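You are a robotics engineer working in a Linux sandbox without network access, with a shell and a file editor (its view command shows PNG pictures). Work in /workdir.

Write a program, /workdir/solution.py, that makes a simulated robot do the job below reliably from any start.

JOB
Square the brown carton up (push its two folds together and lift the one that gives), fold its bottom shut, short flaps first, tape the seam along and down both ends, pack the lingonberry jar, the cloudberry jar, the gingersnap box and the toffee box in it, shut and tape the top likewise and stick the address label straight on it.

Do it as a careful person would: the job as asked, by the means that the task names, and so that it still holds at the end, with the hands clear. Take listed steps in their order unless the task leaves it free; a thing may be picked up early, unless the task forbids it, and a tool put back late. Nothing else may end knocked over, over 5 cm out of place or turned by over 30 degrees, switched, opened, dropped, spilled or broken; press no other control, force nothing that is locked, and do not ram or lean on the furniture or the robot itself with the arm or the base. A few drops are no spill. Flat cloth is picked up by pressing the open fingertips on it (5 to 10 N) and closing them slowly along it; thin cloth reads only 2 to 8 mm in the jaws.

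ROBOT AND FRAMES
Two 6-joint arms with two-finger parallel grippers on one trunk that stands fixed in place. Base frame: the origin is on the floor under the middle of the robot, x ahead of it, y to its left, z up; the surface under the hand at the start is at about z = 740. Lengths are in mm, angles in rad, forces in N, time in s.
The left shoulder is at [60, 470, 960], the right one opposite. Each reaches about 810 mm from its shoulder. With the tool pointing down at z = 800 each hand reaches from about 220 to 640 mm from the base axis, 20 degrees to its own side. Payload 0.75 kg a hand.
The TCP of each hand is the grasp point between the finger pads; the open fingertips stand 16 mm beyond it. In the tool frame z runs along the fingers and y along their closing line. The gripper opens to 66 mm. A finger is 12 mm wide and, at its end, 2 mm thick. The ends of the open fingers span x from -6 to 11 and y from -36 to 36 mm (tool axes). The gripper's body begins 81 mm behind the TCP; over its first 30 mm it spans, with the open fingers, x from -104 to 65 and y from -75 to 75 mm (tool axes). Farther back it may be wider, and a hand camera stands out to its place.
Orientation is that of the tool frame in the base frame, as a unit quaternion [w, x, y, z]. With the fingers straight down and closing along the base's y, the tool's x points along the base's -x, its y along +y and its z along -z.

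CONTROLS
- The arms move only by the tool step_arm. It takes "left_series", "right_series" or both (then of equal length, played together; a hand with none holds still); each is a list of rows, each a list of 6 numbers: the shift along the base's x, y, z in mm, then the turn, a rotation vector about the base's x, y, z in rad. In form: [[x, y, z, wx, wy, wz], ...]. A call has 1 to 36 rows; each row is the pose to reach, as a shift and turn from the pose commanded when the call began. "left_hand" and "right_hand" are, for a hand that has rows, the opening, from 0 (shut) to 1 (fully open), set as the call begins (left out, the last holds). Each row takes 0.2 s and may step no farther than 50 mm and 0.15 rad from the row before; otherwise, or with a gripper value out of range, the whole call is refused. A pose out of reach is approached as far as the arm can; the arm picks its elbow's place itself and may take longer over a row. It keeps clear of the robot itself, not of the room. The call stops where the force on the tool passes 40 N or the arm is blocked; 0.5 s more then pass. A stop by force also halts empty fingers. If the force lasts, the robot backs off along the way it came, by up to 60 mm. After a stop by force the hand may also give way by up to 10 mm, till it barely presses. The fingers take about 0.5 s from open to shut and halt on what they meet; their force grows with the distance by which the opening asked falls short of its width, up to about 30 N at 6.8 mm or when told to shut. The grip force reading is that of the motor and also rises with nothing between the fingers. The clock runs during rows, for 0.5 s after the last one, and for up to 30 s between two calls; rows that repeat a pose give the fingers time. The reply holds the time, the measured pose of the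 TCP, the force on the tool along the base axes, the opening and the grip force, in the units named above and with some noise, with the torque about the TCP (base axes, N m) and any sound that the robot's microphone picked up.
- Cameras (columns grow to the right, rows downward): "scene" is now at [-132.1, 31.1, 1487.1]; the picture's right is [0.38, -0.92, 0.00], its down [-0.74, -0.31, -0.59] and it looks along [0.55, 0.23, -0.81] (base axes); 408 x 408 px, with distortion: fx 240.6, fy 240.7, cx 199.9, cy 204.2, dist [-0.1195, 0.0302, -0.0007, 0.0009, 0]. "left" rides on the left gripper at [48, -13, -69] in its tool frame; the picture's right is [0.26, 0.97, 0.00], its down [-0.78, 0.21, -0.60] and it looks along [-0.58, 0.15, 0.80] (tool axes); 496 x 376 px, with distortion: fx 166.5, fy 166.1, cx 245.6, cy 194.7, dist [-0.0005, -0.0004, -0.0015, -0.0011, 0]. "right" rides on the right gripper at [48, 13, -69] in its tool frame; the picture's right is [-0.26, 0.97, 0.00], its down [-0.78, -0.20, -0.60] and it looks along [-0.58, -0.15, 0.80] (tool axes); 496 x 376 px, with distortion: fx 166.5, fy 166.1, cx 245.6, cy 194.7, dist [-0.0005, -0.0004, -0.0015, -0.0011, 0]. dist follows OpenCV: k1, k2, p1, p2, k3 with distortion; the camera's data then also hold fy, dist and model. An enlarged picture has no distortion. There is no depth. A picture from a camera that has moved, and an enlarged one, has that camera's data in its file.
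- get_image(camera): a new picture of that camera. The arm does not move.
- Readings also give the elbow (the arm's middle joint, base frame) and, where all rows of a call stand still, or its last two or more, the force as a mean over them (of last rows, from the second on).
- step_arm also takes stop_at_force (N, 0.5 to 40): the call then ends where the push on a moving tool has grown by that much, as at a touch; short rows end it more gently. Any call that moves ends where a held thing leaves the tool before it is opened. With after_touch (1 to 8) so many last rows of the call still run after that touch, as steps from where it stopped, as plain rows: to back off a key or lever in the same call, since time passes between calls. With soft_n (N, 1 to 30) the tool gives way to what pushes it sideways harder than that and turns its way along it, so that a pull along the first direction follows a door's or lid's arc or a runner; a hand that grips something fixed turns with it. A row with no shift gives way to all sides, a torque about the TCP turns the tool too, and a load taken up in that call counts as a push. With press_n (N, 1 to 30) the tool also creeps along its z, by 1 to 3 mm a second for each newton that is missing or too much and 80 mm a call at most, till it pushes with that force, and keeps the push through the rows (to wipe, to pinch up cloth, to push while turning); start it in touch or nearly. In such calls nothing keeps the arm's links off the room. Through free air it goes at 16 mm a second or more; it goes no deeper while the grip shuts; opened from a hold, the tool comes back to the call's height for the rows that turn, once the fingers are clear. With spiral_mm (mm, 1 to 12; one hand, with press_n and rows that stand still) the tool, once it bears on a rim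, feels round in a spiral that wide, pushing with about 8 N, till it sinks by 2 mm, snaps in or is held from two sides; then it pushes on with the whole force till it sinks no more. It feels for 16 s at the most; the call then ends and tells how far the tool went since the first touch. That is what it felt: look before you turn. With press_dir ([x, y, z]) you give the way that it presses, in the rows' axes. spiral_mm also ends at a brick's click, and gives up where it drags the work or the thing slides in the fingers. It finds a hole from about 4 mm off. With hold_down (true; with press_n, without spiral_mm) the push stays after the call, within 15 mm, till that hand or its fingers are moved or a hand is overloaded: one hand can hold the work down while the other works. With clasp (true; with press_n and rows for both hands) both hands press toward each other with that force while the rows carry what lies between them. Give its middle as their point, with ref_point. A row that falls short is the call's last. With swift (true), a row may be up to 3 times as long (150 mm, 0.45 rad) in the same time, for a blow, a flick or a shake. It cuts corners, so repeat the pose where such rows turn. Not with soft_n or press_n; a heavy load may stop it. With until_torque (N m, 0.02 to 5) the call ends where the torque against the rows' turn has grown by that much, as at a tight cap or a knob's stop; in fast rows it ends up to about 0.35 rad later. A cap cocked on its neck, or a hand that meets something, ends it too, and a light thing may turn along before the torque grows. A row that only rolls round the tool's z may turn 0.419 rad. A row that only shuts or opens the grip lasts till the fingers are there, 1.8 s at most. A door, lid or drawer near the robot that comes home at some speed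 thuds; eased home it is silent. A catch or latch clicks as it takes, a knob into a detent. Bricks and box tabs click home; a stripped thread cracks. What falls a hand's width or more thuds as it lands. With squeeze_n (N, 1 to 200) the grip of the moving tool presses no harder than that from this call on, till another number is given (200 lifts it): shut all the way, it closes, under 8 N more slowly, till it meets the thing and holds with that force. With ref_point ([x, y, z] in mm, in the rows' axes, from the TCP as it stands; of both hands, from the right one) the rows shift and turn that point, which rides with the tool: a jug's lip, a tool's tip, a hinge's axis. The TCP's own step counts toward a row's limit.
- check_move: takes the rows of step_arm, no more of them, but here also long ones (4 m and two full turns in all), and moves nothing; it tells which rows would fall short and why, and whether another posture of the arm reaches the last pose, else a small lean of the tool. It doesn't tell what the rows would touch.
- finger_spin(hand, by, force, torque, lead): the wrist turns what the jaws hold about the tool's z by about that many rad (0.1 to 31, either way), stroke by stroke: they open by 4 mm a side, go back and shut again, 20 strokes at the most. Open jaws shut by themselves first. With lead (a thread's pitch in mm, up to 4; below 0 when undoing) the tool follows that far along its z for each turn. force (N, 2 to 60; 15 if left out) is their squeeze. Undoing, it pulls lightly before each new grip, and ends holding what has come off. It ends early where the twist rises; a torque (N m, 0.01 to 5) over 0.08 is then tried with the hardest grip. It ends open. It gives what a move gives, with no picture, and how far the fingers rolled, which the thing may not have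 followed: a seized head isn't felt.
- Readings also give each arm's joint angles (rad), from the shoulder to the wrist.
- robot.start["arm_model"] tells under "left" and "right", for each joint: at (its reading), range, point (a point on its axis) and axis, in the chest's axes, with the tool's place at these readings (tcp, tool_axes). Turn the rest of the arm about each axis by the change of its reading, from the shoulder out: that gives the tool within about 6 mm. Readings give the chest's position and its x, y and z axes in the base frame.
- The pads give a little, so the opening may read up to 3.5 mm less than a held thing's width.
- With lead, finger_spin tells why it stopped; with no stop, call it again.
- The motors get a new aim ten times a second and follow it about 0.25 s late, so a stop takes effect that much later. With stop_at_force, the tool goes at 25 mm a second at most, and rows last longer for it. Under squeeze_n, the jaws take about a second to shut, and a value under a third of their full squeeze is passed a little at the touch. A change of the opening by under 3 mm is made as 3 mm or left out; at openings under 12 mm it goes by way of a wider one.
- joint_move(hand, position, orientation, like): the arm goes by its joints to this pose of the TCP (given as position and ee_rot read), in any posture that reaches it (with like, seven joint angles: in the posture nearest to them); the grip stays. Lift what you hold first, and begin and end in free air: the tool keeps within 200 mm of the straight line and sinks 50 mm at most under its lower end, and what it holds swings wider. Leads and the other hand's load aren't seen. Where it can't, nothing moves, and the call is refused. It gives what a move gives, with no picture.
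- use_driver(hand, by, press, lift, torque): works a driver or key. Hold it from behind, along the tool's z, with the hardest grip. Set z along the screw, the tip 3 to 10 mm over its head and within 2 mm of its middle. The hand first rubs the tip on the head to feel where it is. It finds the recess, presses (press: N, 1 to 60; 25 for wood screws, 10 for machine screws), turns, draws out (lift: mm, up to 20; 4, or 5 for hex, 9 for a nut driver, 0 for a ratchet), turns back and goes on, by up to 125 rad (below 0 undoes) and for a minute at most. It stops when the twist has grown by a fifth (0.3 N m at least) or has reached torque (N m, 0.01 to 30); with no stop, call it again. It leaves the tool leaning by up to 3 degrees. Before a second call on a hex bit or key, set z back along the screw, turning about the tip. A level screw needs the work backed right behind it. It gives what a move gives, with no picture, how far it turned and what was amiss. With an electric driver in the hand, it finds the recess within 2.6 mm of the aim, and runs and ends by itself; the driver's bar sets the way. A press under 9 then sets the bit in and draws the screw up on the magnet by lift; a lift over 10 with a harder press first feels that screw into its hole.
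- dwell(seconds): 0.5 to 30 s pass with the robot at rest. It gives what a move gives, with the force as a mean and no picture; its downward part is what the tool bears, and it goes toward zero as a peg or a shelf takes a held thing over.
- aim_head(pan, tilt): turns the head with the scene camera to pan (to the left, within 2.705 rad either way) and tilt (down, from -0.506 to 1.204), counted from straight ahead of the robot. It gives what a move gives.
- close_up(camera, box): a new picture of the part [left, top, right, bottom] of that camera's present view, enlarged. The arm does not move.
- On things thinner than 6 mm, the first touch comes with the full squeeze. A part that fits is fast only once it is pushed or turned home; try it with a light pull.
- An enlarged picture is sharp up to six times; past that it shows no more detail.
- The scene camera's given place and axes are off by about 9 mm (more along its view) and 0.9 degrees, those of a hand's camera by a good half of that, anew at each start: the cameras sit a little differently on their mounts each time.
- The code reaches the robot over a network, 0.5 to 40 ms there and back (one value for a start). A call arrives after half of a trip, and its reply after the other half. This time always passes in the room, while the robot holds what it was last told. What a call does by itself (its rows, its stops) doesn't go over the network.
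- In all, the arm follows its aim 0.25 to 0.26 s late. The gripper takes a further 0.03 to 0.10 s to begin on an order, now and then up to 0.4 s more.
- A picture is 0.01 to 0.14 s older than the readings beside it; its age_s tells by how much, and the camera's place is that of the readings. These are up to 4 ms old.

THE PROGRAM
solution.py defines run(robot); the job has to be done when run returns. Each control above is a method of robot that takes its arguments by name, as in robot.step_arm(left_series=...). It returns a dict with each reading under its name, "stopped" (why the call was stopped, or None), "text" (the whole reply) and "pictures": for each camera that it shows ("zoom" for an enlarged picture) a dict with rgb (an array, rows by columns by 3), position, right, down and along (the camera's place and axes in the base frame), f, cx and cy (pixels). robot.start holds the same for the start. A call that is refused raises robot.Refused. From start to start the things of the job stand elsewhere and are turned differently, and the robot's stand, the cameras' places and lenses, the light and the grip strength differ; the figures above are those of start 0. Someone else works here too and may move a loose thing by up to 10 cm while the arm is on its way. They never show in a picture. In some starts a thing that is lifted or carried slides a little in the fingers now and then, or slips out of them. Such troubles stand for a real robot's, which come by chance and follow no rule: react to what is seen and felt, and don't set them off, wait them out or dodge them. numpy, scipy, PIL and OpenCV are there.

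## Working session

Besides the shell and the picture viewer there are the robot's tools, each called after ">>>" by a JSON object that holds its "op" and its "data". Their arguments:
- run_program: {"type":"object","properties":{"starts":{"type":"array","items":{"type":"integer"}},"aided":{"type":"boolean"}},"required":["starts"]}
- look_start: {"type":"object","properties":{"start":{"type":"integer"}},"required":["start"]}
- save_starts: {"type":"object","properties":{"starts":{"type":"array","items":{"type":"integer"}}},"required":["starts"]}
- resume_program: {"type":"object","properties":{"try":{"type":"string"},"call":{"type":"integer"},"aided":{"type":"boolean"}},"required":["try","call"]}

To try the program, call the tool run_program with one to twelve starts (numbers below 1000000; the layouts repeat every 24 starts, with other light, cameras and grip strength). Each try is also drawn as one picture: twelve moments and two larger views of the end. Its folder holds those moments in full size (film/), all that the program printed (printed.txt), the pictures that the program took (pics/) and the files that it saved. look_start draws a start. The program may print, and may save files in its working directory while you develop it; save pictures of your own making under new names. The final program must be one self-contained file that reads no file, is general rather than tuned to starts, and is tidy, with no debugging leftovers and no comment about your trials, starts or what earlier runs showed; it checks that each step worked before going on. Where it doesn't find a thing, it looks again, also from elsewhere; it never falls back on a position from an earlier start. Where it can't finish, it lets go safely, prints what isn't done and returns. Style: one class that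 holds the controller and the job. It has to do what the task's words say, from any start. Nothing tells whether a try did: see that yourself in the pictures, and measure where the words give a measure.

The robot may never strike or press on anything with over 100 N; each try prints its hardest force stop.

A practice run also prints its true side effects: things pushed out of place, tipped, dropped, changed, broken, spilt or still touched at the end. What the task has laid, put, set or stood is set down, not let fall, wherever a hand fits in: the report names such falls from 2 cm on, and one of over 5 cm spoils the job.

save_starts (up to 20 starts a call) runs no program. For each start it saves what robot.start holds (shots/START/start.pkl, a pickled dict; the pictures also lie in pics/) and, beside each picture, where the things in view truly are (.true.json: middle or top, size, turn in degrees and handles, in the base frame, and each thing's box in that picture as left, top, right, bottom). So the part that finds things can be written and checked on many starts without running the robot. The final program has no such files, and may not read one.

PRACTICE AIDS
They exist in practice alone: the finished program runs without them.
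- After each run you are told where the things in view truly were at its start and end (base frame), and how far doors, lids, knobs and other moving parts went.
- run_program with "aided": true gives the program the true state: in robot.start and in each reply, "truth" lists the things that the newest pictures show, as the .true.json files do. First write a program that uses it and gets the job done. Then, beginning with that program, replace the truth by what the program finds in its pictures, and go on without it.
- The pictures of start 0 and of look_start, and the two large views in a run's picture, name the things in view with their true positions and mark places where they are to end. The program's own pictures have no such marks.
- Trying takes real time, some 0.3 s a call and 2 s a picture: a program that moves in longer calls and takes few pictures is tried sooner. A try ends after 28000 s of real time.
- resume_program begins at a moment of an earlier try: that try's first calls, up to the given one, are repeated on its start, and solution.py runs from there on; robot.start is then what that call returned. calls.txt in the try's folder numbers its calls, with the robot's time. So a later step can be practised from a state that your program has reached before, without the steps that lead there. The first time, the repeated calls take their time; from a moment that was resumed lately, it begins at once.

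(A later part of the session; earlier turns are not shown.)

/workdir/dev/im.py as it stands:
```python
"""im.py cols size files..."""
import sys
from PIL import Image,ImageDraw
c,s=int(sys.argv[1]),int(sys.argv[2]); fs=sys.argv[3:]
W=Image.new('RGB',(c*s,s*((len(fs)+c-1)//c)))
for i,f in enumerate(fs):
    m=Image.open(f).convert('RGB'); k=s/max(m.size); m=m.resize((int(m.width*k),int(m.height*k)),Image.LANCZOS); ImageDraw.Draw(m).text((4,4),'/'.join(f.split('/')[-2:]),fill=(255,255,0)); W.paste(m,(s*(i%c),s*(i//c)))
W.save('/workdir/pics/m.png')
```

```bash
cd /workdir/dev; cat c5_job.py
```

```text
class Job:
    # ------------------------------------------------------- what steps share

    def pick(self, what, ways, grips, touch=(), without=(), **options):
        """The way with the most room for a step: its key, its paths and the postures in which it begins."""
        room, key, paths, tracks = self.choose(ways, self.obstacles('carton', *without), list(touch), openings=for_both(grips), **options)
        if room < -8:
            raise Failed(f'there is no room to {what}')
        return key, paths, {h: t[0] for h, t in tracks.items()}

    def begin(self, starts, opening):
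        """Bring hands to where a step begins; a hand that has no part in it waits aside."""
        self.park(*[h for h in HANDS if h not in starts])
        self.travel(starts, {h: for_both(opening)[h] for h in starts})

    def go_to_carton(self, starts, opening):
        self.begin(starts, opening)
        self.confirm_carton()

    def leave_carton(self, expected, *others):
        self.set_carton(expected)
        self.park(*HANDS)
        self.see_carton(*others)

    def work(self, poses, **options):
        """Follow poses that are given in the carton's floor frame."""
        self.follow(on_floor(self.carton, poses), **options)

    def press(self, poses, stride, **options):
        """The same where the hands may be held up; says whether they may still press harder."""
        went = self.play(self.trace(on_floor(self.carton, poses), stride), **options)
        return went and max(np.linalg.norm(self.reading[h + '_ft_force']) for h in poses[0]) < 31

    def rise(self, hands, by, stride=12):
        self.follow({h: [raised(self.aimed(h), by)] for h in hands}, stride=stride)

    def across(self):
        """From the left fingertips to the right ones."""
        return np.subtract(*[position + axes @ TOE for position, axes in map(self.pose, HANDS[::-1])])

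    def reach_across(self):
        return np.linalg.norm(self.across())

    def come_down(self, hand, name, pose):
        """Lower the open hand round a thing, looking on the way whether it is still there; gives the pose reached."""
        shift = self.confirm(name, hand)
        self.follow({hand: [raised((pose[0] + shift, pose[1]), 36)]})
        self.settle(hand, within=2.5)
        pose = pose[0] + self.confirm(name, hand, shift), pose[1]
        self.follow({hand: [raised(pose, 33), pose]}, stride=8)
        if self.lag(hand)[2] < -12:
            raise Failed(f'the hand has come down on the {name}')
        return pose

    def touch_down(self, poses):
        """Lower the hands to about these poses, till they bear on something; gives how far each then is above its pose."""
        def pressing(hand):
            return vec(-self.lag(hand)[2] / 3.5, self.reading[hand + '_ft_force'][2] / 9)

        self.work([lifted(poses, 22)])
        self.work([lifted(poses, 7)], stride=4, rest=1)
        free, loose = {h: pressing(h) for h in poses}, list(poses)
        for height in np.arange(5, -18, -2):
            self.work([{h: raised(poses[h], height) for h in loose}], rest=1)
            loose = [h for h in loose if (pressing(h) - free[h]).max() < 1]
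            if not loose:
                return {h: self.pose(h)[0][2] - TABLE - poses[h][0][2] for h in poses}
        raise Failed('a hand finds nothing to bear on')

    # ---------------------------------------------------------- squaring it up

    def squaring(self):
        """Where the flat carton is to be squared up, and how far it is shoved meanwhile."""
        if 'flat' not in self.places:
            self.places['flat'] = self.squaring_place(self.carton)[1]
        if self.places['flat'] is None:
            raise Failed('there is no room to square the carton up')
        return self.places['flat']

    def drag(self):
        goal = self.squaring()[0]
        _, paths, starts = self.pick('drag the carton', self.drag_ways(self.carton, goal), 66)
        self.go_to_carton(starts, 66)
        level = self.touch_down({h: relative(self.carton['floor'], path[1]) for h, path in paths.items()})
        self.follow({h: [raised(pose, level[h] - 1.5) for pose in path[2:]] for h, path in paths.items()}, stride=7, press_n=8, press_dir=[0, 0, -1])
        self.rise(paths, 65)
        for hand in paths:
            self.take_in(hand, 1.0)
        self.leave_carton(goal, self.carton)

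    def square_up(self):
        before, lean = self.carton, self.carton['lean']
        shove = self.squaring()[1] if lean < FLAT else 0
        keys, paths, starts = self.pick('square the carton up', self.square_ways(self.carton, shove), 0)
        self.go_to_carton(starts, 0)
        if lean >= FLAT:
            self.touch_down({'left': raised(relative(self.carton['floor'], paths['left'][1]), -1)})
            self.follow({'right': paths['right'][1:2]})
        elif self.lift_fold(shove, keys, (7.8, 6.5, 9.0)[self.tries['square_up', None] % 3 - 1]):
            lean = 60
        else:
            return self.leave_carton(before, *leaning(before))
        self.bend_over(shove, keys, lean)
        self.leave_carton(squared(before, shove), *leaning(before))

    def lift_fold(self, shove, keys, height):
        """Push the flat carton's folds together, the right one at this height, and lift it; says whether it came up."""
        def at(lean, squeeze, sink=2.5):
            return {h: raised(self.at_fold(h, lean, squeeze, shove, *keys[h]), level[h] - sink * (h == 'left')) for h in HANDS}

        level = dict.fromkeys(HANDS, 0.0)
        level = self.touch_down({h: raised(pose, -(pose[0] + pose[1] @ HEEL)[2]) for h, pose in at(2, -12).items()})
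        lean = math.degrees((height - 2) / 140)
        self.work([at(lean, -12)], stride=1)
        self.settle('right', within=0.7)
        pressed, flat = 0.0, None
        for squeeze in range(5, 56, 3):
            gentle = self.press([at(lean + 0.24 * max(0.0, pressed - 5), squeeze)], 4, rest=1)
            pressed = self.reach_across() - 340 + squeeze
            if pressed > 8:
                flat = flat or self.reach_across()
                if self.reach_across() < flat - 3:
                    break
                if pressed > 40 or not gentle:
                    self.call('dwell', seconds=3)
                    break
        self.press([at(22, 0.7 * squeeze), at(35, 0.35 * squeeze)], 6)
        if self.has_opened():
            self.work([at(48, 4), at(60, 2, 0)], stride=6)
            return True
        if self.reach_across() > 334:
            self.press([at(22, 0.4 * squeeze), at(4, 0.4 * squeeze), at(4, -14)], 6)
        else:
            self.rise(['right'], 30)
            self.work([at(45, -12)], stride=6)
        self.rise(HANDS, 60)
        return False

    def bend_over(self, shove, keys, lean):
        """Take the carton well past square, so that it is about square when it has sprung back."""
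        def at(*leans):
            return [{h: self.at_fold(h, a, 2 * (a < 85), shove, *keys[h]) for h in HANDS} for a in leans]

        self.work(at(*[a for a in (20, 35, 48, 60, 70, 80, 88, 95, 102, 110, 120) if a > min(lean, 119)]), stride=6)
        for lean in (130, 138, 146):
            if not self.press(at(lean), 6):
                break
        self.work(at(lean - 12, 110, 100, 89), stride=8)
        self.work([{h: (p + vec(SIDE[h] * 14, 0, 6), r) for h, (p, r) in at(88)[0].items()}])

    # ------------------------------------------------------ carrying the carton

    def workplace(self):
        """The carton as it is to stand while its next end is shut."""
        top = UPRIGHT if BOTTOM_UP in self.taped else BOTTOM_UP
        if top not in self.places:
            self.places[top] = self.working_place(top)[1]
        if self.places[top] is None:
            raise Failed('there is no room to work on the carton')
        return self.places[top]

    def turn(self, goal):
        before = self.carton
        _, paths, starts = self.pick('turn the carton', self.turn_ways(before, goal), 0)
        self.go_to_carton(starts, 0)
        self.follow({h: p[1:2] for h, p in paths.items()}, stride=12)
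        self.settle(*HANDS)
        self.follow({h: p[2:] for h, p in paths.items()}, stride=6, swing=0.05)
        self.rise(HANDS, 60)
        self.leave_carton(goal, before)

    def stand_up(self):
        """One move toward the workplace: straight there, or first up on its end, or first round to where that can be done."""
        before, goal = self.carton, self.workplace()
        if before['top'] is None and min(self.carrying_room(before, goal), self.room_for(self.pinch_ways(before, goal), 30, 0)) < 6:
            top = goal['top']
            room, goal = self.standing_place(before, top)
            turned = self.turning_place(before, top, room + 2)[1] if room < 2 else None
            if turned:
                return self.turn(turned)
            if goal is None:
                raise Failed('there is no room to stand the carton up')
        _, paths, starts = self.pick('carry the carton', self.pinch_ways(before, goal), 30)
        (hand, path), = paths.items()
        self.go_to_carton(starts, 30)
        self.settle(hand)
        self.follow({hand: path[1:2]}, stride=8)
        self.grip({hand: 0})
        self.follow({hand: path[2:-2]}, stride=15)
        self.follow({hand: path[-2:-1]}, stride=4)
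        self.grip({hand: 30})
        self.follow({hand: path[-1:]}, stride=12)
        self.leave_carton({**goal, 'upper': before['upper'].copy()}, before)

    def roll_over(self):
        """Take the carton between both hands and roll it a quarter turn."""
        before, goal = self.carton, self.lying_place(self.carton)[1]
        if goal is None:
            raise Failed('there is no room to turn the carton over')
        _, paths, starts = self.pick('clasp the carton', self.clasp_ways(before, goal), CLASPING, kink=0.4)
        self.go_to_carton(starts, CLASPING)
        self.follow({h: p[1:2] for h, p in paths.items()})
        self.settle(*HANDS)
        self.follow({h: p[2:3] for h, p in paths.items()}, stride=4)
        shift = dict.fromkeys(HANDS, 0.0)
        for k, part in ((2, 0.5), *zip(range(2, 13), [1] * 11)):
            axis, lags = unit(self.across()), {h: self.lag(h) - shift[h] for h in HANDS}
            if k > 2 or part == 1:
                shift = {h: shift[h] + 0.6 * (lags[h] - axis * (axis @ (lags[h] - lags[OTHER[h]])) / 2) for h in HANDS}
            self.push = {h: (TIP * UP, -SIDE[h] * part * 11 * axis @ p[k][1]) for h, p in paths.items()}
            self.follow({h: [(p[k][0] + shift[h], p[k][1])] for h, p in paths.items()}, stride=8, swing=0.06, rest=2 * (k == 2))
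            self.note_clasp(paths, k)
            if self.reach_across() < 2 * END - 16:
                break
        self.bear(dict.fromkeys(HANDS))
        axis = unit(self.across())
        self.follow({h: [(self.aimed(h)[0] + SIDE[h] * 22 * axis, self.aimed(h)[1])] for h in HANDS}, stride=6)
        self.rise(HANDS, 50)
        self.leave_carton({**goal, 'lean': before['lean']}, before)

    # ---------------------------------------------------------------- the flaps

    def with_flaps(self, angle, *which):
        return {**self.carton, 'upper': np.where(np.isin(np.arange(4), which), angle, self.carton['upper'])}

    def fold_short_flaps(self):
        def at(*angles):
            return [{h: self.at_short_flap(h, top, a, *keys[h]) for h in HANDS} for a in angles]

        top = self.carton['top']
        keys, _, starts = self.pick('fold the short flaps', self.short_flap_ways(self.carton), 66)
        self.go_to_carton(starts, 66)
        self.work(at(-25))
        self.work(at(*range(-15, 121, 15)), stride=10)
        self.work(at(135, 145, 155, 163) if top == BOTTOM_UP else at(135, 144), stride=4)
        self.call('dwell', seconds=4)
        self.work(at(125, 105, 80, 50), stride=12)
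        self.rise(HANDS, 50)
        self.leave_carton(self.with_flaps(90 if top == BOTTOM_UP else 80, 1, 3))

    def fold_long_flaps(self):
        empty = self.carton['top'] == BOTTOM_UP
        (first, side, *_), paths, starts = self.pick('fold a long flap', self.first_flap_ways(self.carton), 50, carton_boxes(self.carton, *SIDES))
        second = OTHER[first]
        self.go_to_carton(starts, {first: ASTRIDE * empty, second: 30 if empty else 66})
        self.follow({h: p[1:2] for h, p in paths.items()}, stride=10)
        if empty:
            self.grip({second: 0})
        self.follow({first: paths[first][2:]}, stride=8)
        self.bear({first: -22 * UP})
        if empty:
            self.grip({second: 30})
        self.follow({second: paths[second][:1]}, stride=12)
        self.set_carton(self.with_flaps(90, 1 + side))
        _, path, starts = self.pick('fold the other long flap', self.long_flap_ways(self.carton, second, -side), 0,
                                    self.arm_boxes(first, self.aim[first]), enough=10)
        paths.update(path)
        self.travel(starts, {second: 0})
        self.follow({second: paths[second][1:]}, stride=8)
        self.bear({second: -13 * UP})
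        self.bear(dict.fromkeys(HANDS))
        self.follow({h: [p[-1], p[-2], p[-4], raised(p[-5], 10), raised(p[-5], 50)] for h, p in paths.items()}, stride=12)
        self.leave_carton(self.with_flaps(48, 0, 2))

    def splay(self):
        def at(*angles):
            return [{h: self.at_long_flap(h, UPRIGHT, a, 55, *keys[h], True) for h in HANDS} for a in angles]

        keys, _, starts = self.pick('bend the long flaps out', self.splay_ways(self.carton), 0)
        self.go_to_carton(starts, 0)
        self.work(at(20, *range(0, -111, -22)), stride=8)
        self.call('dwell', seconds=4)
        self.work(at(-85, -60, -35), stride=10)
        self.rise(HANDS, 60)
        self.leave_carton(self.with_flaps(SPLAYED[0], 0, 2))

    # ------------------------------------------------------------------- taping

    def take_gun(self):
        self.see('gun')
        _, paths, starts = self.pick('take the tape gun', self.gun_ways(self.things['gun']), 45, without=('gun',), bends={'right': 1}, enough=5)
        self.begin(starts, 45)
        path = paths['right']
        self.come_down('right', 'gun', path[1])
        self.grip({'right': 0}, 5)
        if abs(self.width('right') - HANDLE) > 4:
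            raise Failed('the hand has not got the tape gun by its handle')
        self.places.setdefault('gun', self.things['gun'])
        self.follow({'right': path[2:-1]}, stride=10, swing=0.06)
        del self.world['gun']
        self.set_grasp(GUN_GRASP)
        self.opening['right'] = HANDLE
        self.follow({'right': path[-1:]}, stride=12)

    def put_gun_back(self):
        """It is laid down the way it was taken up, so that its nose is on the table before the hand gets steep."""
        self.see_grasp()
        grasp = self.grasp
        self.set_grasp(None)
        ways = ((key, {'right': paths['right'][::-1]}) for key, paths in self.gun_ways(self.places['gun'], grasp))
        key, _, starts = self.pick('put the tape gun back', ways, 45, bends={'right': 1}, enough=5)
< truncated lines 303-321 >
...eep it to the seam.
        Pressed on, the gun swivels in the jaws till the roller lies flat, which then runs in line with the TCP."""
        poses = [self.at_seam(self.grasp, self.carton['top'], *s, self.steer, self.tilt) for s in stations]
        normal = outline(self.carton['top'], stations[-1][0])[1]
        self.push['right'] = self.grasp[0] + self.grasp[1] @ ROLLER, -force * normal @ poses[-1][1]
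        self.work([{'right': pose} for pose in poses], **options)
        stray = relative(self.carton['floor'], self.pose('right'))[0][1] - poses[-1][0][1] + self.steer if force > 6 else self.roller()[1]
        self.steer = np.clip(self.steer - 0.8 * stray, -12, 12)
        if self.width('right') < HANDLE - 8:
            raise Failed('the tape gun has slipped out')

    def stick(self, way, lean, most=25.0):
        """Press the roller on till the tape is heard to take, or with the most force; gives the force."""
        self.guide((way, lean, 8), stride=10, rest=1)
        self.guide((way, lean, 0), stride=3, rest=1)
        for force in np.arange(2.5, most + 0.1, 2.5):
            self.guide((way, lean, 0), force=force, rest=2)
            if 'rip' in self.heard():
                break
        return force

    def roll_on(self, force, *stations):
        """Roll the tape on through stations (way, lean), pressing harder where it isn't heard to run."""
        silent = 0
        for station in stations:
            self.guide((*station, 0), force=force, stride=6)
            silent = 0 if 'rip' in self.heard() else silent + 1
            if silent > 1:
                raise Failed('the tape does not run')
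            force += 4 * silent
        return force

    def hold_down(self, hold, clear, opening):
        top = self.carton['top']
        self.travel({'left': self.posture('left', within(self.carton['floor'], self.on_top(top, clear + 20, *hold)))}, {'left': opening})
        self.work([{'left': self.on_top(top, z, *hold)} for z in (clear, -5)], stride=9)
        self.bear({'left': -20 * UP})

    def let_go(self):
        self.bear({'left': None})
        self.rise(['left'], 40, 9)
        self.set_carton(self.with_flaps(90, *range(4)))
        self.park('left')

    def tape(self):
        """One strip: up the right end, along the seam and down the left end, while the left hand holds the carton."""
        before, top, shut = self.carton, self.carton['top'], self.with_flaps(90, *range(4))
        self.take_gun()
        self.see_grasp()
        (lean, hold), _, starts = self.pick('tape the right end', self.first_end_ways(shut, self.grasp), {'left': 66, 'right': HANDLE},
                                            carton_boxes(shut), bends=TAPING)
        self.travel({'right': starts['right']}, pace=0.6)
        self.confirm_carton()
        self.hold_down(hold, 45, 66)
        self.see_grasp(True)
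        self.steer = self.tilt = 0.0
        self.guide((FIRST - 12, lean, 0), force=self.stick(FIRST, lean) + 2, stride=6)
        self.guide((FIRST - 14, lean, 8), (112, lean, 14), stride=6)
        self.stick(130, lean)
        self.guide((128, lean, 12), (110, 0.7 * lean, 16), (92, -10, 16), stride=8)
        force = self.roll_on(self.stick(92, -10) + 5, (68, -5), (44, 0), (20, 0))
        self.let_go()
        self.roll_on(force, (-3, 5), (-26, 10), (-49, 10), (-72, 10), (-95, 10))
        _, lean, self.tilt, hold = self.last_end_way(self.carton, self.grasp, self.obstacles('carton'))
        self.steer = 0.0
        self.guide((-95, 15, 11), (-111, 35, 12), (-125, 78, 12), (-134, 78, 12), stride=7)
        self.hold_down(hold, 10, HOLDING)
        self.see_grasp()
        self.roll_on(self.stick(-134, 78, 15) + 2.5, (-151, (78 + lean) / 2), (LAST, lean))
        self.guide((LAST, lean, 16), stride=5)
        self.let_go()
        self.work([{'right': self.cutting(self.grasp, top)}], stride=10)
        self.put_gun_back()
        self.see_carton(before)
        if self.is_taped():
            self.taped.add(top)

    # ------------------------------------------------------------------ packing

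    def take_item(self, hand, name, dips):
        """Lift an item; gives the dip at which the hand holds it."""
        room, dip, paths, tracks = self.item_room(hand, name, self.things[name], dips, rolls=ROLLS if hand == 'left' else (0,))
        if room < -8:
            raise Failed(f'there is no room to take the {name}')
        rolled = abs(paths[hand][1][1][2, 1])
        self.begin({hand: tracks[hand][0]}, min(66, SIZES[name][1] + GAPE + 25 * rolled))
        on = self.come_down(hand, name, paths[hand][1])
        above = raised(on, 75)
        self.grip({hand: 0}, 6, squeeze_n=200 if 'jar' in name else 9)
        if not self.has_item(hand, name):
            raise Failed(f'the hand has not got the {name}')
        self.opening[hand] = SIZES[name][1]
        del self.world[name]
        self.load[hand] = name, self.things[name], [above, on]
        self.held[hand] = self.item_in_hand(name, dip)
        self.follow({hand: [above]}, stride=10)
        return dip

    def has_item(self, hand, name):
        """A jar is held by its lid, and a box may be held aslant."""
        least, most = (-12, 4) if 'jar' in name else (-6, 13)
        return least < self.width(hand) - SIZES[name][1] < most

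    def set_item(self, hand, name, frame, path, packing=False):
        self.travel({hand: inverse(hand, *path[0], 1)[0]}, pace=0.8)
        if packing:
            self.confirm_carton()
        if not self.has_item(hand, name):
            raise Failed(f'the {name} has slipped out')
        self.follow({hand: path[1:-1] + [raised(path[-1], 12)]}, stride=12)
        if packing and self.lag(hand)[2] < -16 and self.tries['pack', name] < 5:
            self.follow({hand: path[-2::-1]}, stride=10)
            raise Failed(f'the {name} does not go down into the carton')
        self.settle(hand)
        self.follow({hand: path[-1:]}, stride=4)
        self.grip({hand: min(66, max(SIZES[name][1], self.width(hand)) + 10)}, 4, squeeze_n=200)
        self.held[hand], self.load[hand] = [], None
        self.follow({hand: path[-2::-1]}, stride=10)
        self.set_thing(name, (frame[0], rz(yaw_of(frame))))
        self.note_set(hand, name)

    def left_dips(self, name):
        """The most room that the left hand has to take an item, and the dips that leave it enough."""
        rooms = {dip: self.item_room('left', name, self.things[name], [dip], rolls=ROLLS)[0] for dip in (75, 60, 48, 88)}
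        return max(rooms.values()), [dip for dip, room in rooms.items() if room >= min(3, max(rooms.values()) - 1)]

    def shift_item(self, name, place, dips):
        if place is None:
            raise Failed(f'there is no room to set the {name} down')
        _, dip, paths, _ = self.item_room('left', name, place, dips)
        self.take_item('left', name, [dip])
        self.set_item('left', name, place, paths['left'])
        self.park('left')

    def set_aside(self, name):
        self.see(name)
        dips = self.left_dips(name)[1]
        self.shift_item(name, self.spare_place(name, dips)[1], dips)

    def unpacked(self):
        """The items that are still to go in: the boxes first, and from right to left."""
        return sorted(set(ITEMS) - set(self.packed), key=lambda name: ('jar' in name, self.things[name][0][1]))

    def pack(self):
        """Put the next item in, or pass it on to where the right hand can take it, or set a jar aside that hems it in."""
        name, *rest = self.unpacked()
        self.see(name)
        ways, frame = self.ways_in(name), self.things[name]
        right = self.item_room('right', name, frame, ways)[0]
        if right < 3:
            left, dips = self.left_dips(name)
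            room, place = self.passing_place(name, dips, ways)
            jars = [jar for jar in rest if 'jar' in jar and np.linalg.norm(self.things[jar][0] - frame[0]) < 110]
            if jars and max(right, min(left, room)) < 1:
                return self.set_aside(jars[0])
            if min(left, room) > right + 2 and self.tries['pack', name] < 4:
                return self.shift_item(name, place, dips)
        self.set_item('right', name, *ways[self.take_item('right', name, ways)], packing=True)
        view = self.look_by('right')
        self.park('right')
        if self.is_packed(name, view):
            self.packed.append(name)
        self.see_carton()
        if len(self.packed) == len(ITEMS):
            self.world = {k: v for k, v in self.world.items() if k not in ITEMS}

    # ---------------------------------------------------------------- labelling

    def label(self):
        self.see('label')
        key, paths, starts = self.pick('take the label', self.peel_ways(self.things['label']), 20,
                                       self.world['label'] + self.world['carton'], ('label',))
        path = paths['left']
        self.begin(starts, 20)
        self.confirm('label')
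        self.follow({'left': path[1:2]})
        self.settle('left')
        self.follow({'left': path[2:3]}, stride=6)
        self.grip({'left': 0}, 5)
        self.follow({'left': path[3:]}, stride=6)
        self.lay_label(key)
        self.labelled = self.find_label()

    def lay_label(self, key):
        """The label's free end is laid on first, and held by the right hand while the left one lets go."""
        def on(x, z=0.0):
            return {'right': raised(self.on_label(x, y, skew, dip), z)}

        y, free, slope = LABEL_PLACE, LABEL[1] - LABEL_PINCH, 33 - key[1]
        skew, dip = self.pick('wipe the label', self.wipe_ways(y), 44, carton_boxes(self.carton))[0]
        self.travel({'left': self.posture('left', within(self.carton['floor'], self.over_top(key, y, 95, 0, 20)))}, pace=0.6)
        if not self.feeder_is_bare():
            raise Failed('the label has stayed on the feeder')
        self.settle('left')
        for angles in ((38, 32), (26, 20), (14, 8, 2)):
            self.work([{'left': self.over_top(key, y, free * sin(a), np.interp(a, (5, 30), (slope, 0)), free * (1 - cos(a)) - 2)} for a in angles], stride=5)
        self.travel({'right': self.posture('right', within(self.carton['floor'], on(30, 40)['right']))}, {'right': 44})
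        self.work([on(30, 2), on(30, -7)], stride=6)
        self.grip({'left': 13})
        self.work([{'left': self.over_top(key, y, height, slope, x)} for height, x in ((3, -28), (12, -60), (50, -70))], stride=5)
        self.work([on(30, 12)])
        self.park('left')
        for x in range(48, -49, -16):
            self.work([on(x, 10), on(x, -2)], stride=6)
            self.bear({'right': -10 * UP})
            self.push.clear()
            self.work([on(x, 10)], stride=6)
        self.work([on(-48, 22), on(50, 22)], grips={'right': 6})
        self.work([on(50, -4), on(-52, -4), on(-52, 30)], stride=6)
        self.leave_carton(self.carton)

    # ------------------------------------------------------------------ the job

    def init_job(self):
        self.carton, self.places, self.load = None, {}, dict.fromkeys(HANDS)
        self.taped, self.packed, self.labelled = set(), [], False
        self.steer = self.tilt = 0.0
        self.tries = collections.Counter()

    def astray(self, place, step):
        """Whether the carton is too far from a place; the more often it was taken there, the less exact it has to be."""
        off, tries = relative(self.carton['floor'], place['floor']), self.tries[step, self.carton['top']]
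        return tries < 4 and (np.linalg.norm(off[0]) > 14 + 7 * tries or abs(yaw_of(off)) > 5 + 2 * tries)

    def next_step(self):
        """What the carton, as it was last seen, needs next."""
        top, lean, flaps = (self.carton[k] for k in ('top', 'lean', 'upper'))
        if top is None:
            if lean < FLAT and self.astray(self.squaring()[0], 'drag'):
                return self.drag
            return self.square_up if lean < 74 else self.stand_up
        if top in self.taped:
            return self.roll_over if top == BOTTOM_UP else self.label
        if not self.packed and np.abs(flaps).max() < 25 and self.astray(self.workplace(), 'stand_up'):
            return self.stand_up
        if top == UPRIGHT and len(self.packed) < len(ITEMS):
            return self.splay if max(flaps[::2]) > -35 and not self.packed else self.pack
        if min(flaps[::2]) > 25:
            return self.tape
        return self.fold_short_flaps if min(flaps[1::2]) < 62 else self.fold_long_flaps

    def let_everything_go(self):
        """After a mishap: put down what the hands carry, take them off the carton and bring them aside."""
        self.push.clear()
        if self.grasp is not None and self.width('right') < HANDLE - 8:
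            self.set_grasp(None)
        for hand in HANDS:
            if self.load[hand] and not self.has_item(hand, self.load[hand][0]):
                self.held[hand], self.load[hand] = [], None
            if not self.held[hand]:
                self.grip({hand: np.clip(self.width(hand) + 16, 30, 66)}, squeeze_n=200)
        for hand in HANDS:
            with contextlib.suppress(Failed):
                self.rise([hand], 30)
                self.rise([hand], 50)
        self.park(*[h for h in HANDS if not self.held[h]])
        if self.grasp is not None:
            self.put_gun_back()
        for hand in HANDS:
            if self.load[hand]:
                self.set_item(hand, *self.load[hand])
        self.park(*HANDS)

    def do_job(self):
        mishaps = 0
        while not self.labelled:
            try:
                step = self.next_step()
                key = step.__name__, self.unpacked()[0] if step == self.pack else self.carton['top']
                self.tries[key] += 1
                if self.tries[key] > 6:
                    break
                step()
            except (Failed, self.robot.Refused) as mishap:
                print(f'Mishap: {mishap}.')
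                mishaps += 1
                self.let_everything_go()
                if mishaps > 10:
                    break
                self.take_stock()

    def undone(self):
        steps = {'square the carton up': self.taped or (self.carton and self.carton['lean'] > 74), 'shut and tape the bottom': BOTTOM_UP in self.taped,
                 **{f'pack the {name}': name in self.packed for name in ITEMS},
                 'shut and tape the top': UPRIGHT in self.taped, 'stick the label on': self.labelled}
        return [step for step, done in steps.items() if not done]

    def run(self):
        try:
            self.get_ready()
            self.do_job()
        except (Failed, self.robot.Refused) as mishap:
            print(f'Giving up: {mishap}.')
            with contextlib.suppress(Failed, self.robot.Refused):
                self.let_everything_go()
        print('Not done: ' + ', '.join(self.undone()) + '.' if self.undone() else 'The carton is packed, taped and labelled.')
```

```bash
cd /workdir/dev; d=$(ls -d ../runs/*_start153|tail -1); grep -n "tape \[" $d/log.txt; grep -n -A8 "def note_tape" dev.py; python3 im.py 2 500 $d/s231_tape.png $d/s233_tape.png $d/s400_tape.png $d/s402_tape.png
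```

```text
29:233   tape [1. 1. 1.]
42:313   tape [1. 1. 1.]
56:402   tape [0. 0. 0.]
70:486   tape [1. 1. 1.]
84:577   tape [2. 2. 2.]
98:659   tape [1. 1. 1.]
114:    def note_tape(s,view,g):
115-        s.record('tape',view)
116-        if g.min()<0.3: print(s.n,'  tape',(g*100).round())
117-    def note_packed(s,name,score):
118-        if score<0.5: print(s.n,'  packed',name[:6],'%.2f'%score)
119-    def note_feeder(s,view,w): s.record('feeder',view); print(s.n,'  feeder %.2f'%w)
120-    def note_label(s,view,score,frame):
121-        s.record('label',view); t=s.truth.get('address label'); r=relative(s.carton['floor'],frame)
122-        print(s.n,'  label %.2f'%score,r[0].round(),round(yaw_of(r)),t and (relative(s.carton['floor'],(vec(*t['centre']),np.eye(3)))[0].round(),round(t['yaw']-yaw_of(s.carton['floor'])),t['tilt']))
```

View /workdir/pics/m.png

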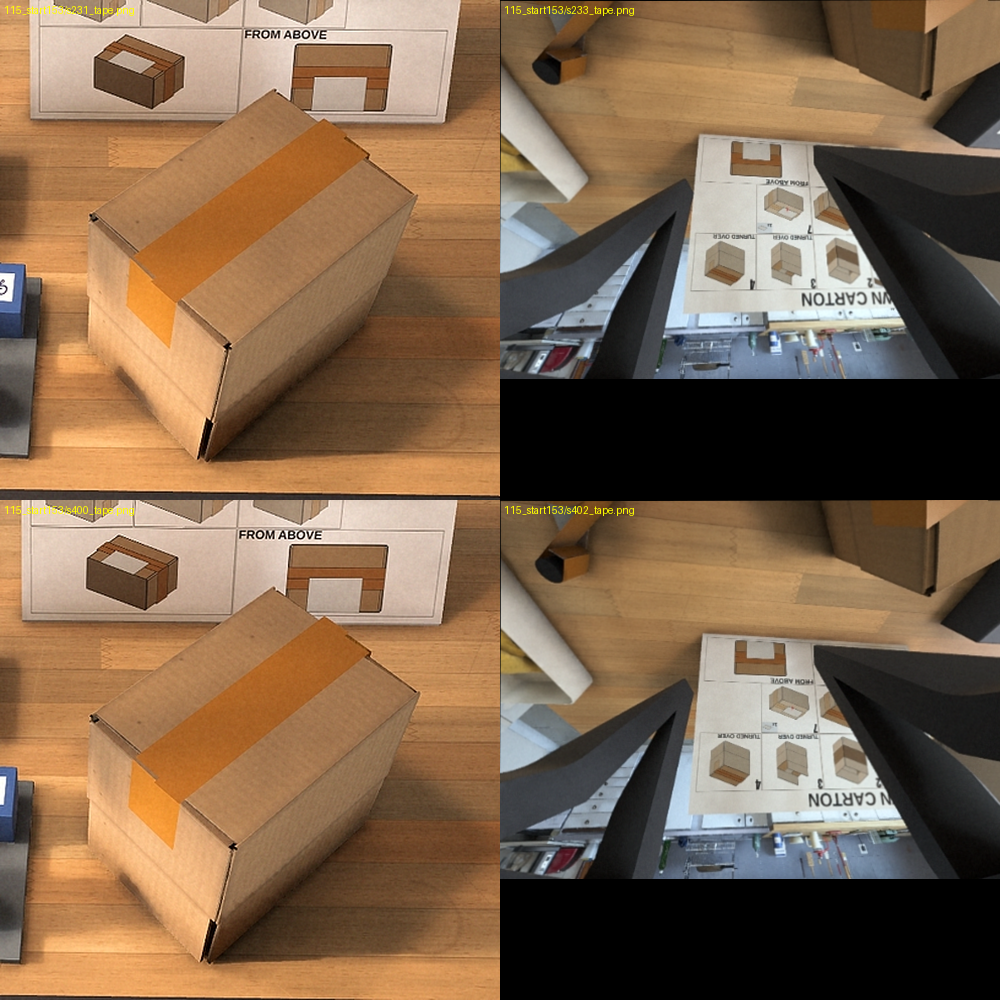

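```bash
cd /workdir/dev; d=$(ls -d ../runs/*_start150|tail -1); sed -n '/== 141/,/== 312/p;/== 527/,/== 736/p' $d/log.txt | cut -c1-200; sed -n 298,325p c5_job.py
```

```text
== 141 tape 269s cpu 38
142    see15 gun 0.89 [ 445. -548.] [-0. -0.  0.] -1 tilt 0
145    confirm gun 0.46 [ 445. -548.] [ 0. -1.  0.] 0 tilt 0
147    confirm gun 0.34 [ 445. -549.] [ 0. -1.  0.] 0 tilt 0
153   grasp 0.55 turn -1 err [ 2. -4. -2.] w 22.0
STOP 160 stopped in row 5 (left hand): the force on the tool passed its limit at 40 N (the readings
162   grasp 0.53 turn -0 err [-3.  1. -1.] w 22.0
Mishap: the tape does not run.
211   grasp 0.58 turn -2 err [-1. -1. -3.] w 22.0
REFUSED joint_move it found no way there; nothing moved
216   grasp 0.62 turn 7 err [ 3. -2. -1.] w 22.0
223    see15 gun 0.89 [ 443. -546.] [-0.  0.  0.] -1 tilt 0
224 415s carton 450 0.60 [320. -97.] -57 lean 88 [49. 93. 53. 91.] | err [1. 0.] 0 tilt 90 lean 87 [51. 93. 53. 89.]
225    see15 gun 0.89 [ 442. -546.] [-1.  0.  0.] 0 tilt 0
226    see15 label 0.81 [517. 140.] [0. 2. 0.] 0 tilt 0
227    see15 toffee 0.85 [297.  78.] [-0.  0.  0.] 1 tilt 0
228    see15 ginger 0.73 [291. 188.] [-0.  1.  0.] 0 tilt 0
229    see15 cloudb 0.82 [383.  81.] [-0. -1.  0.]  tilt 0
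230    see15 lingon 0.84 [379. 191.] [-0. -1.  0.]  tilt 0
== 230 tape 415s cpu 43
231    see15 gun 0.89 [ 442. -546.] [-1.  0.  0.] 0 tilt 0
234    confirm gun 0.47 [ 443. -547.] [-1. -0.  0.] 0 tilt 0
236    confirm gun 0.35 [ 444. -547.] [ 1. -0.  0.] 0 tilt 0
242   grasp 0.52 turn -2 err [ 2. -3. -1.] w 22.0
251   grasp 0.52 turn -2 err [-3.  0. -2.] w 22.0
282   grasp 0.62 turn -2 err [ 1. -2. -1.] w 22.0
  >> 294 heard: snap
295   grasp 0.42 turn -18 err [ -7. -26.  48.] w 23.6
300   grasp 0.51 turn -13 err [ 2. -2. -2.] w 22.0
307    see15 gun 0.89 [ 443. -547.] [0. 0. 0.] 0 tilt 0
308 576s carton 450 0.61 [320. -98.] -58 lean 88 [90. 91. 90. 90.] | err [1. 1.] 0 tilt 90 lean 87 [90. 93. 90. 91.]
== 312 roll_over 581s cpu 47
== 527 tape 983s cpu 68
528    see15 gun 0.89 [ 442. -546.] [0. 0. 0.] 0 tilt 0
531    confirm gun 0.46 [ 442. -547.] [ 0. -0.  0.] 0 tilt 0
533    confirm gun 0.34 [ 442. -548.] [ 0. -1.  0.] 0 tilt 0
539   grasp 0.55 turn -1 err [ 2. -2. -3.] w 22.0
548   grasp 0.55 turn -1 err [-3. -2. -2.] w 22.0
578   grasp 0.67 turn -1 err [ 1. -3.  1.] w 22.0
  >> 590 heard: snap
591   grasp 0.41 turn -18 err [-10. -22.  50.] w 23.2
596   grasp 0.34 turn -39 err [ 20.  -4. -13.] w 22.0
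596   grasp 0.40 turn -54 err [-8. -4.  5.] w 22.0
STOP 598 stopped in row 18 (right hand): the force on the tool passed its limit at 61 N (the readin
STOP 599 stopped in row 3 (right hand): the force on the tool passed its limit at 44 N (the reading
Mishap: the right hand is held up.
609 1152s carton 450 0.55 [ 362. -144.] -53 lean 92 [90. 90. 90. 90.] | err [1. 1.] 0 tilt 90 lean 93 [90. 90. 90. 90.]
610    see15 gun 0.89 [ 447. -542.] [-0. -0.  0.] 0 tilt 0
611    see15 label 0.81 [517. 140.] [0. 2. 0.] 0 tilt 0
== 611 tape 1152s cpu 72
612    see15 gun 0.89 [ 447. -542.] [-0.  0.  0.] 0 tilt 0
615    confirm gun 0.47 [ 447. -542.] [ 0. -0.  0.] 0 tilt 0
617    confirm gun 0.36 [ 447. -543.] [ 0. -1.  0.] 0 tilt 0
623   grasp 0.56 turn -2 err [ 2. -2. -4.] w 22.0
REFUSED joint_move it found no way there; nothing moved
  >> 626 right hand out of reach, approached as far as the arm can: row 3 (row 3: the arm can't take that pose from this posture; short by 4.0 mm and 0.052 rad)
REFUSED joint_move it found no way there; nothing moved
  >> 628 right hand out of reach, approached as far as the arm can: row 1 (row 1: the arm can't take that pose from this posture; short by 9.0 mm and 0.07 rad)
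REFUSED joint_move it found no way there; nothing moved
  >> 630 right hand out of reach, approached as far as the arm can: row 1 (row 1: the arm can't take that pose from this posture; short by 14.0 mm and 0.087 rad)
Mishap: the right arm does not get through.
638   grasp 0.58 turn -2 err [ 2.  2. -3.] w 22.0
641   grasp 0.60 turn -3 err [ 2. -2. -4.] w 22.0
648    see15 gun 0.89 [ 442. -545.] [-0. -1.  0.] 0 tilt 0
649 1219s carton 450 0.55 [ 363. -144.] -53 lean 92 [90. 90. 90. 90.] | err [1. 1.] 0 tilt 90 lean 93 [90. 90. 90. 90.]
650    see15 gun 0.89 [ 442. -545.] [-0. -1.  0.] 0 tilt 0
651    see15 label 0.81 [517. 140.] [0. 2. 0.] 0 tilt 0
== 651 tape 1219s cpu 76
652    see15 gun 0.89 [ 442. -545.] [-0. -1.  0.] 0 tilt 0
655    confirm gun 0.46 [ 443. -546.] [ 0. -1.  0.] 0 tilt 0
659    confirm gun 0.37 [ 443. -545.] [ 1. -0.  0.] 1 tilt 0
665   grasp 0.54 turn -1 err [ 2. -2. -2.] w 22.0
675   grasp 0.53 turn -0 err [-4.  2. -1.] w 22.0
706   grasp 0.64 turn 2 err [ 2. -4. -6.] w 22.0
  >> 717 heard: snap
718   grasp 0.37 turn -19 err [ -6. -28.  49.] w 23.6
718   grasp 0.37 turn -19 err [ -6. -28.  49.] w 23.6
724   grasp 0.57 turn -7 err [ 2. -2. -5.] w 22.0
731    see15 gun 0.89 [ 441. -547.] [ 0. -0.  0.] 0 tilt 0
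732 1388s carton 450 0.54 [ 362. -144.] -53 lean 92 [90. 90. 90. 90.] | err [1. 1.] 0 tilt 90 lean 93 [90. 90. 90. 90.]
== 736 label 1394s cpu 81
        self.see_grasp()
        grasp = self.grasp
        self.set_grasp(None)
        ways = ((key, {'right': paths['right'][::-1]}) for key, paths in self.gun_ways(self.places['gun'], grasp))
        key, _, starts = self.pick('put the tape gun back', ways, 45, bends={'right': 1}, enough=5)
        self.set_grasp(grasp)
        self.travel(starts, pace=0.6)
        self.see_grasp()
        path = dict(self.gun_ways(self.places['gun'], self.grasp))[key]['right'][::-1]
        self.follow({'right': path[1:2]}, stride=10)
        self.set_grasp(None)
        self.set_thing('gun', self.places['gun'])
        self.follow({'right': path[2:-1]}, stride=8, swing=0.06)
        self.grip({'right': 45}, 4)
        self.follow({'right': path[-1:]}, stride=12)
        self.park('right')
        self.see('gun')

    def roller(self):
        """The roller's middle in the carton's floor frame, as the arm's readings have it."""
        return relative(self.carton['floor'], within(within(self.pose('right'), self.grasp), (ROLLER, np.eye(3))))[0]

    def guide(self, *stations, force=0.0, **options):
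        """Take the roller through stations (way, lean, off), pressing it on with about this force, and keep it to the seam.
        Pressed on, the gun swivels in the jaws till the roller lies flat, which then runs in line with the TCP."""
        poses = [self.at_seam(self.grasp, self.carton['top'], *s, self.steer, self.tilt) for s in stations]
        normal = outline(self.carton['top'], stations[-1][0])[1]
        self.push['right'] = self.grasp[0] + self.grasp[1] @ ROLLER, -force * normal @ poses[-1][1]
```

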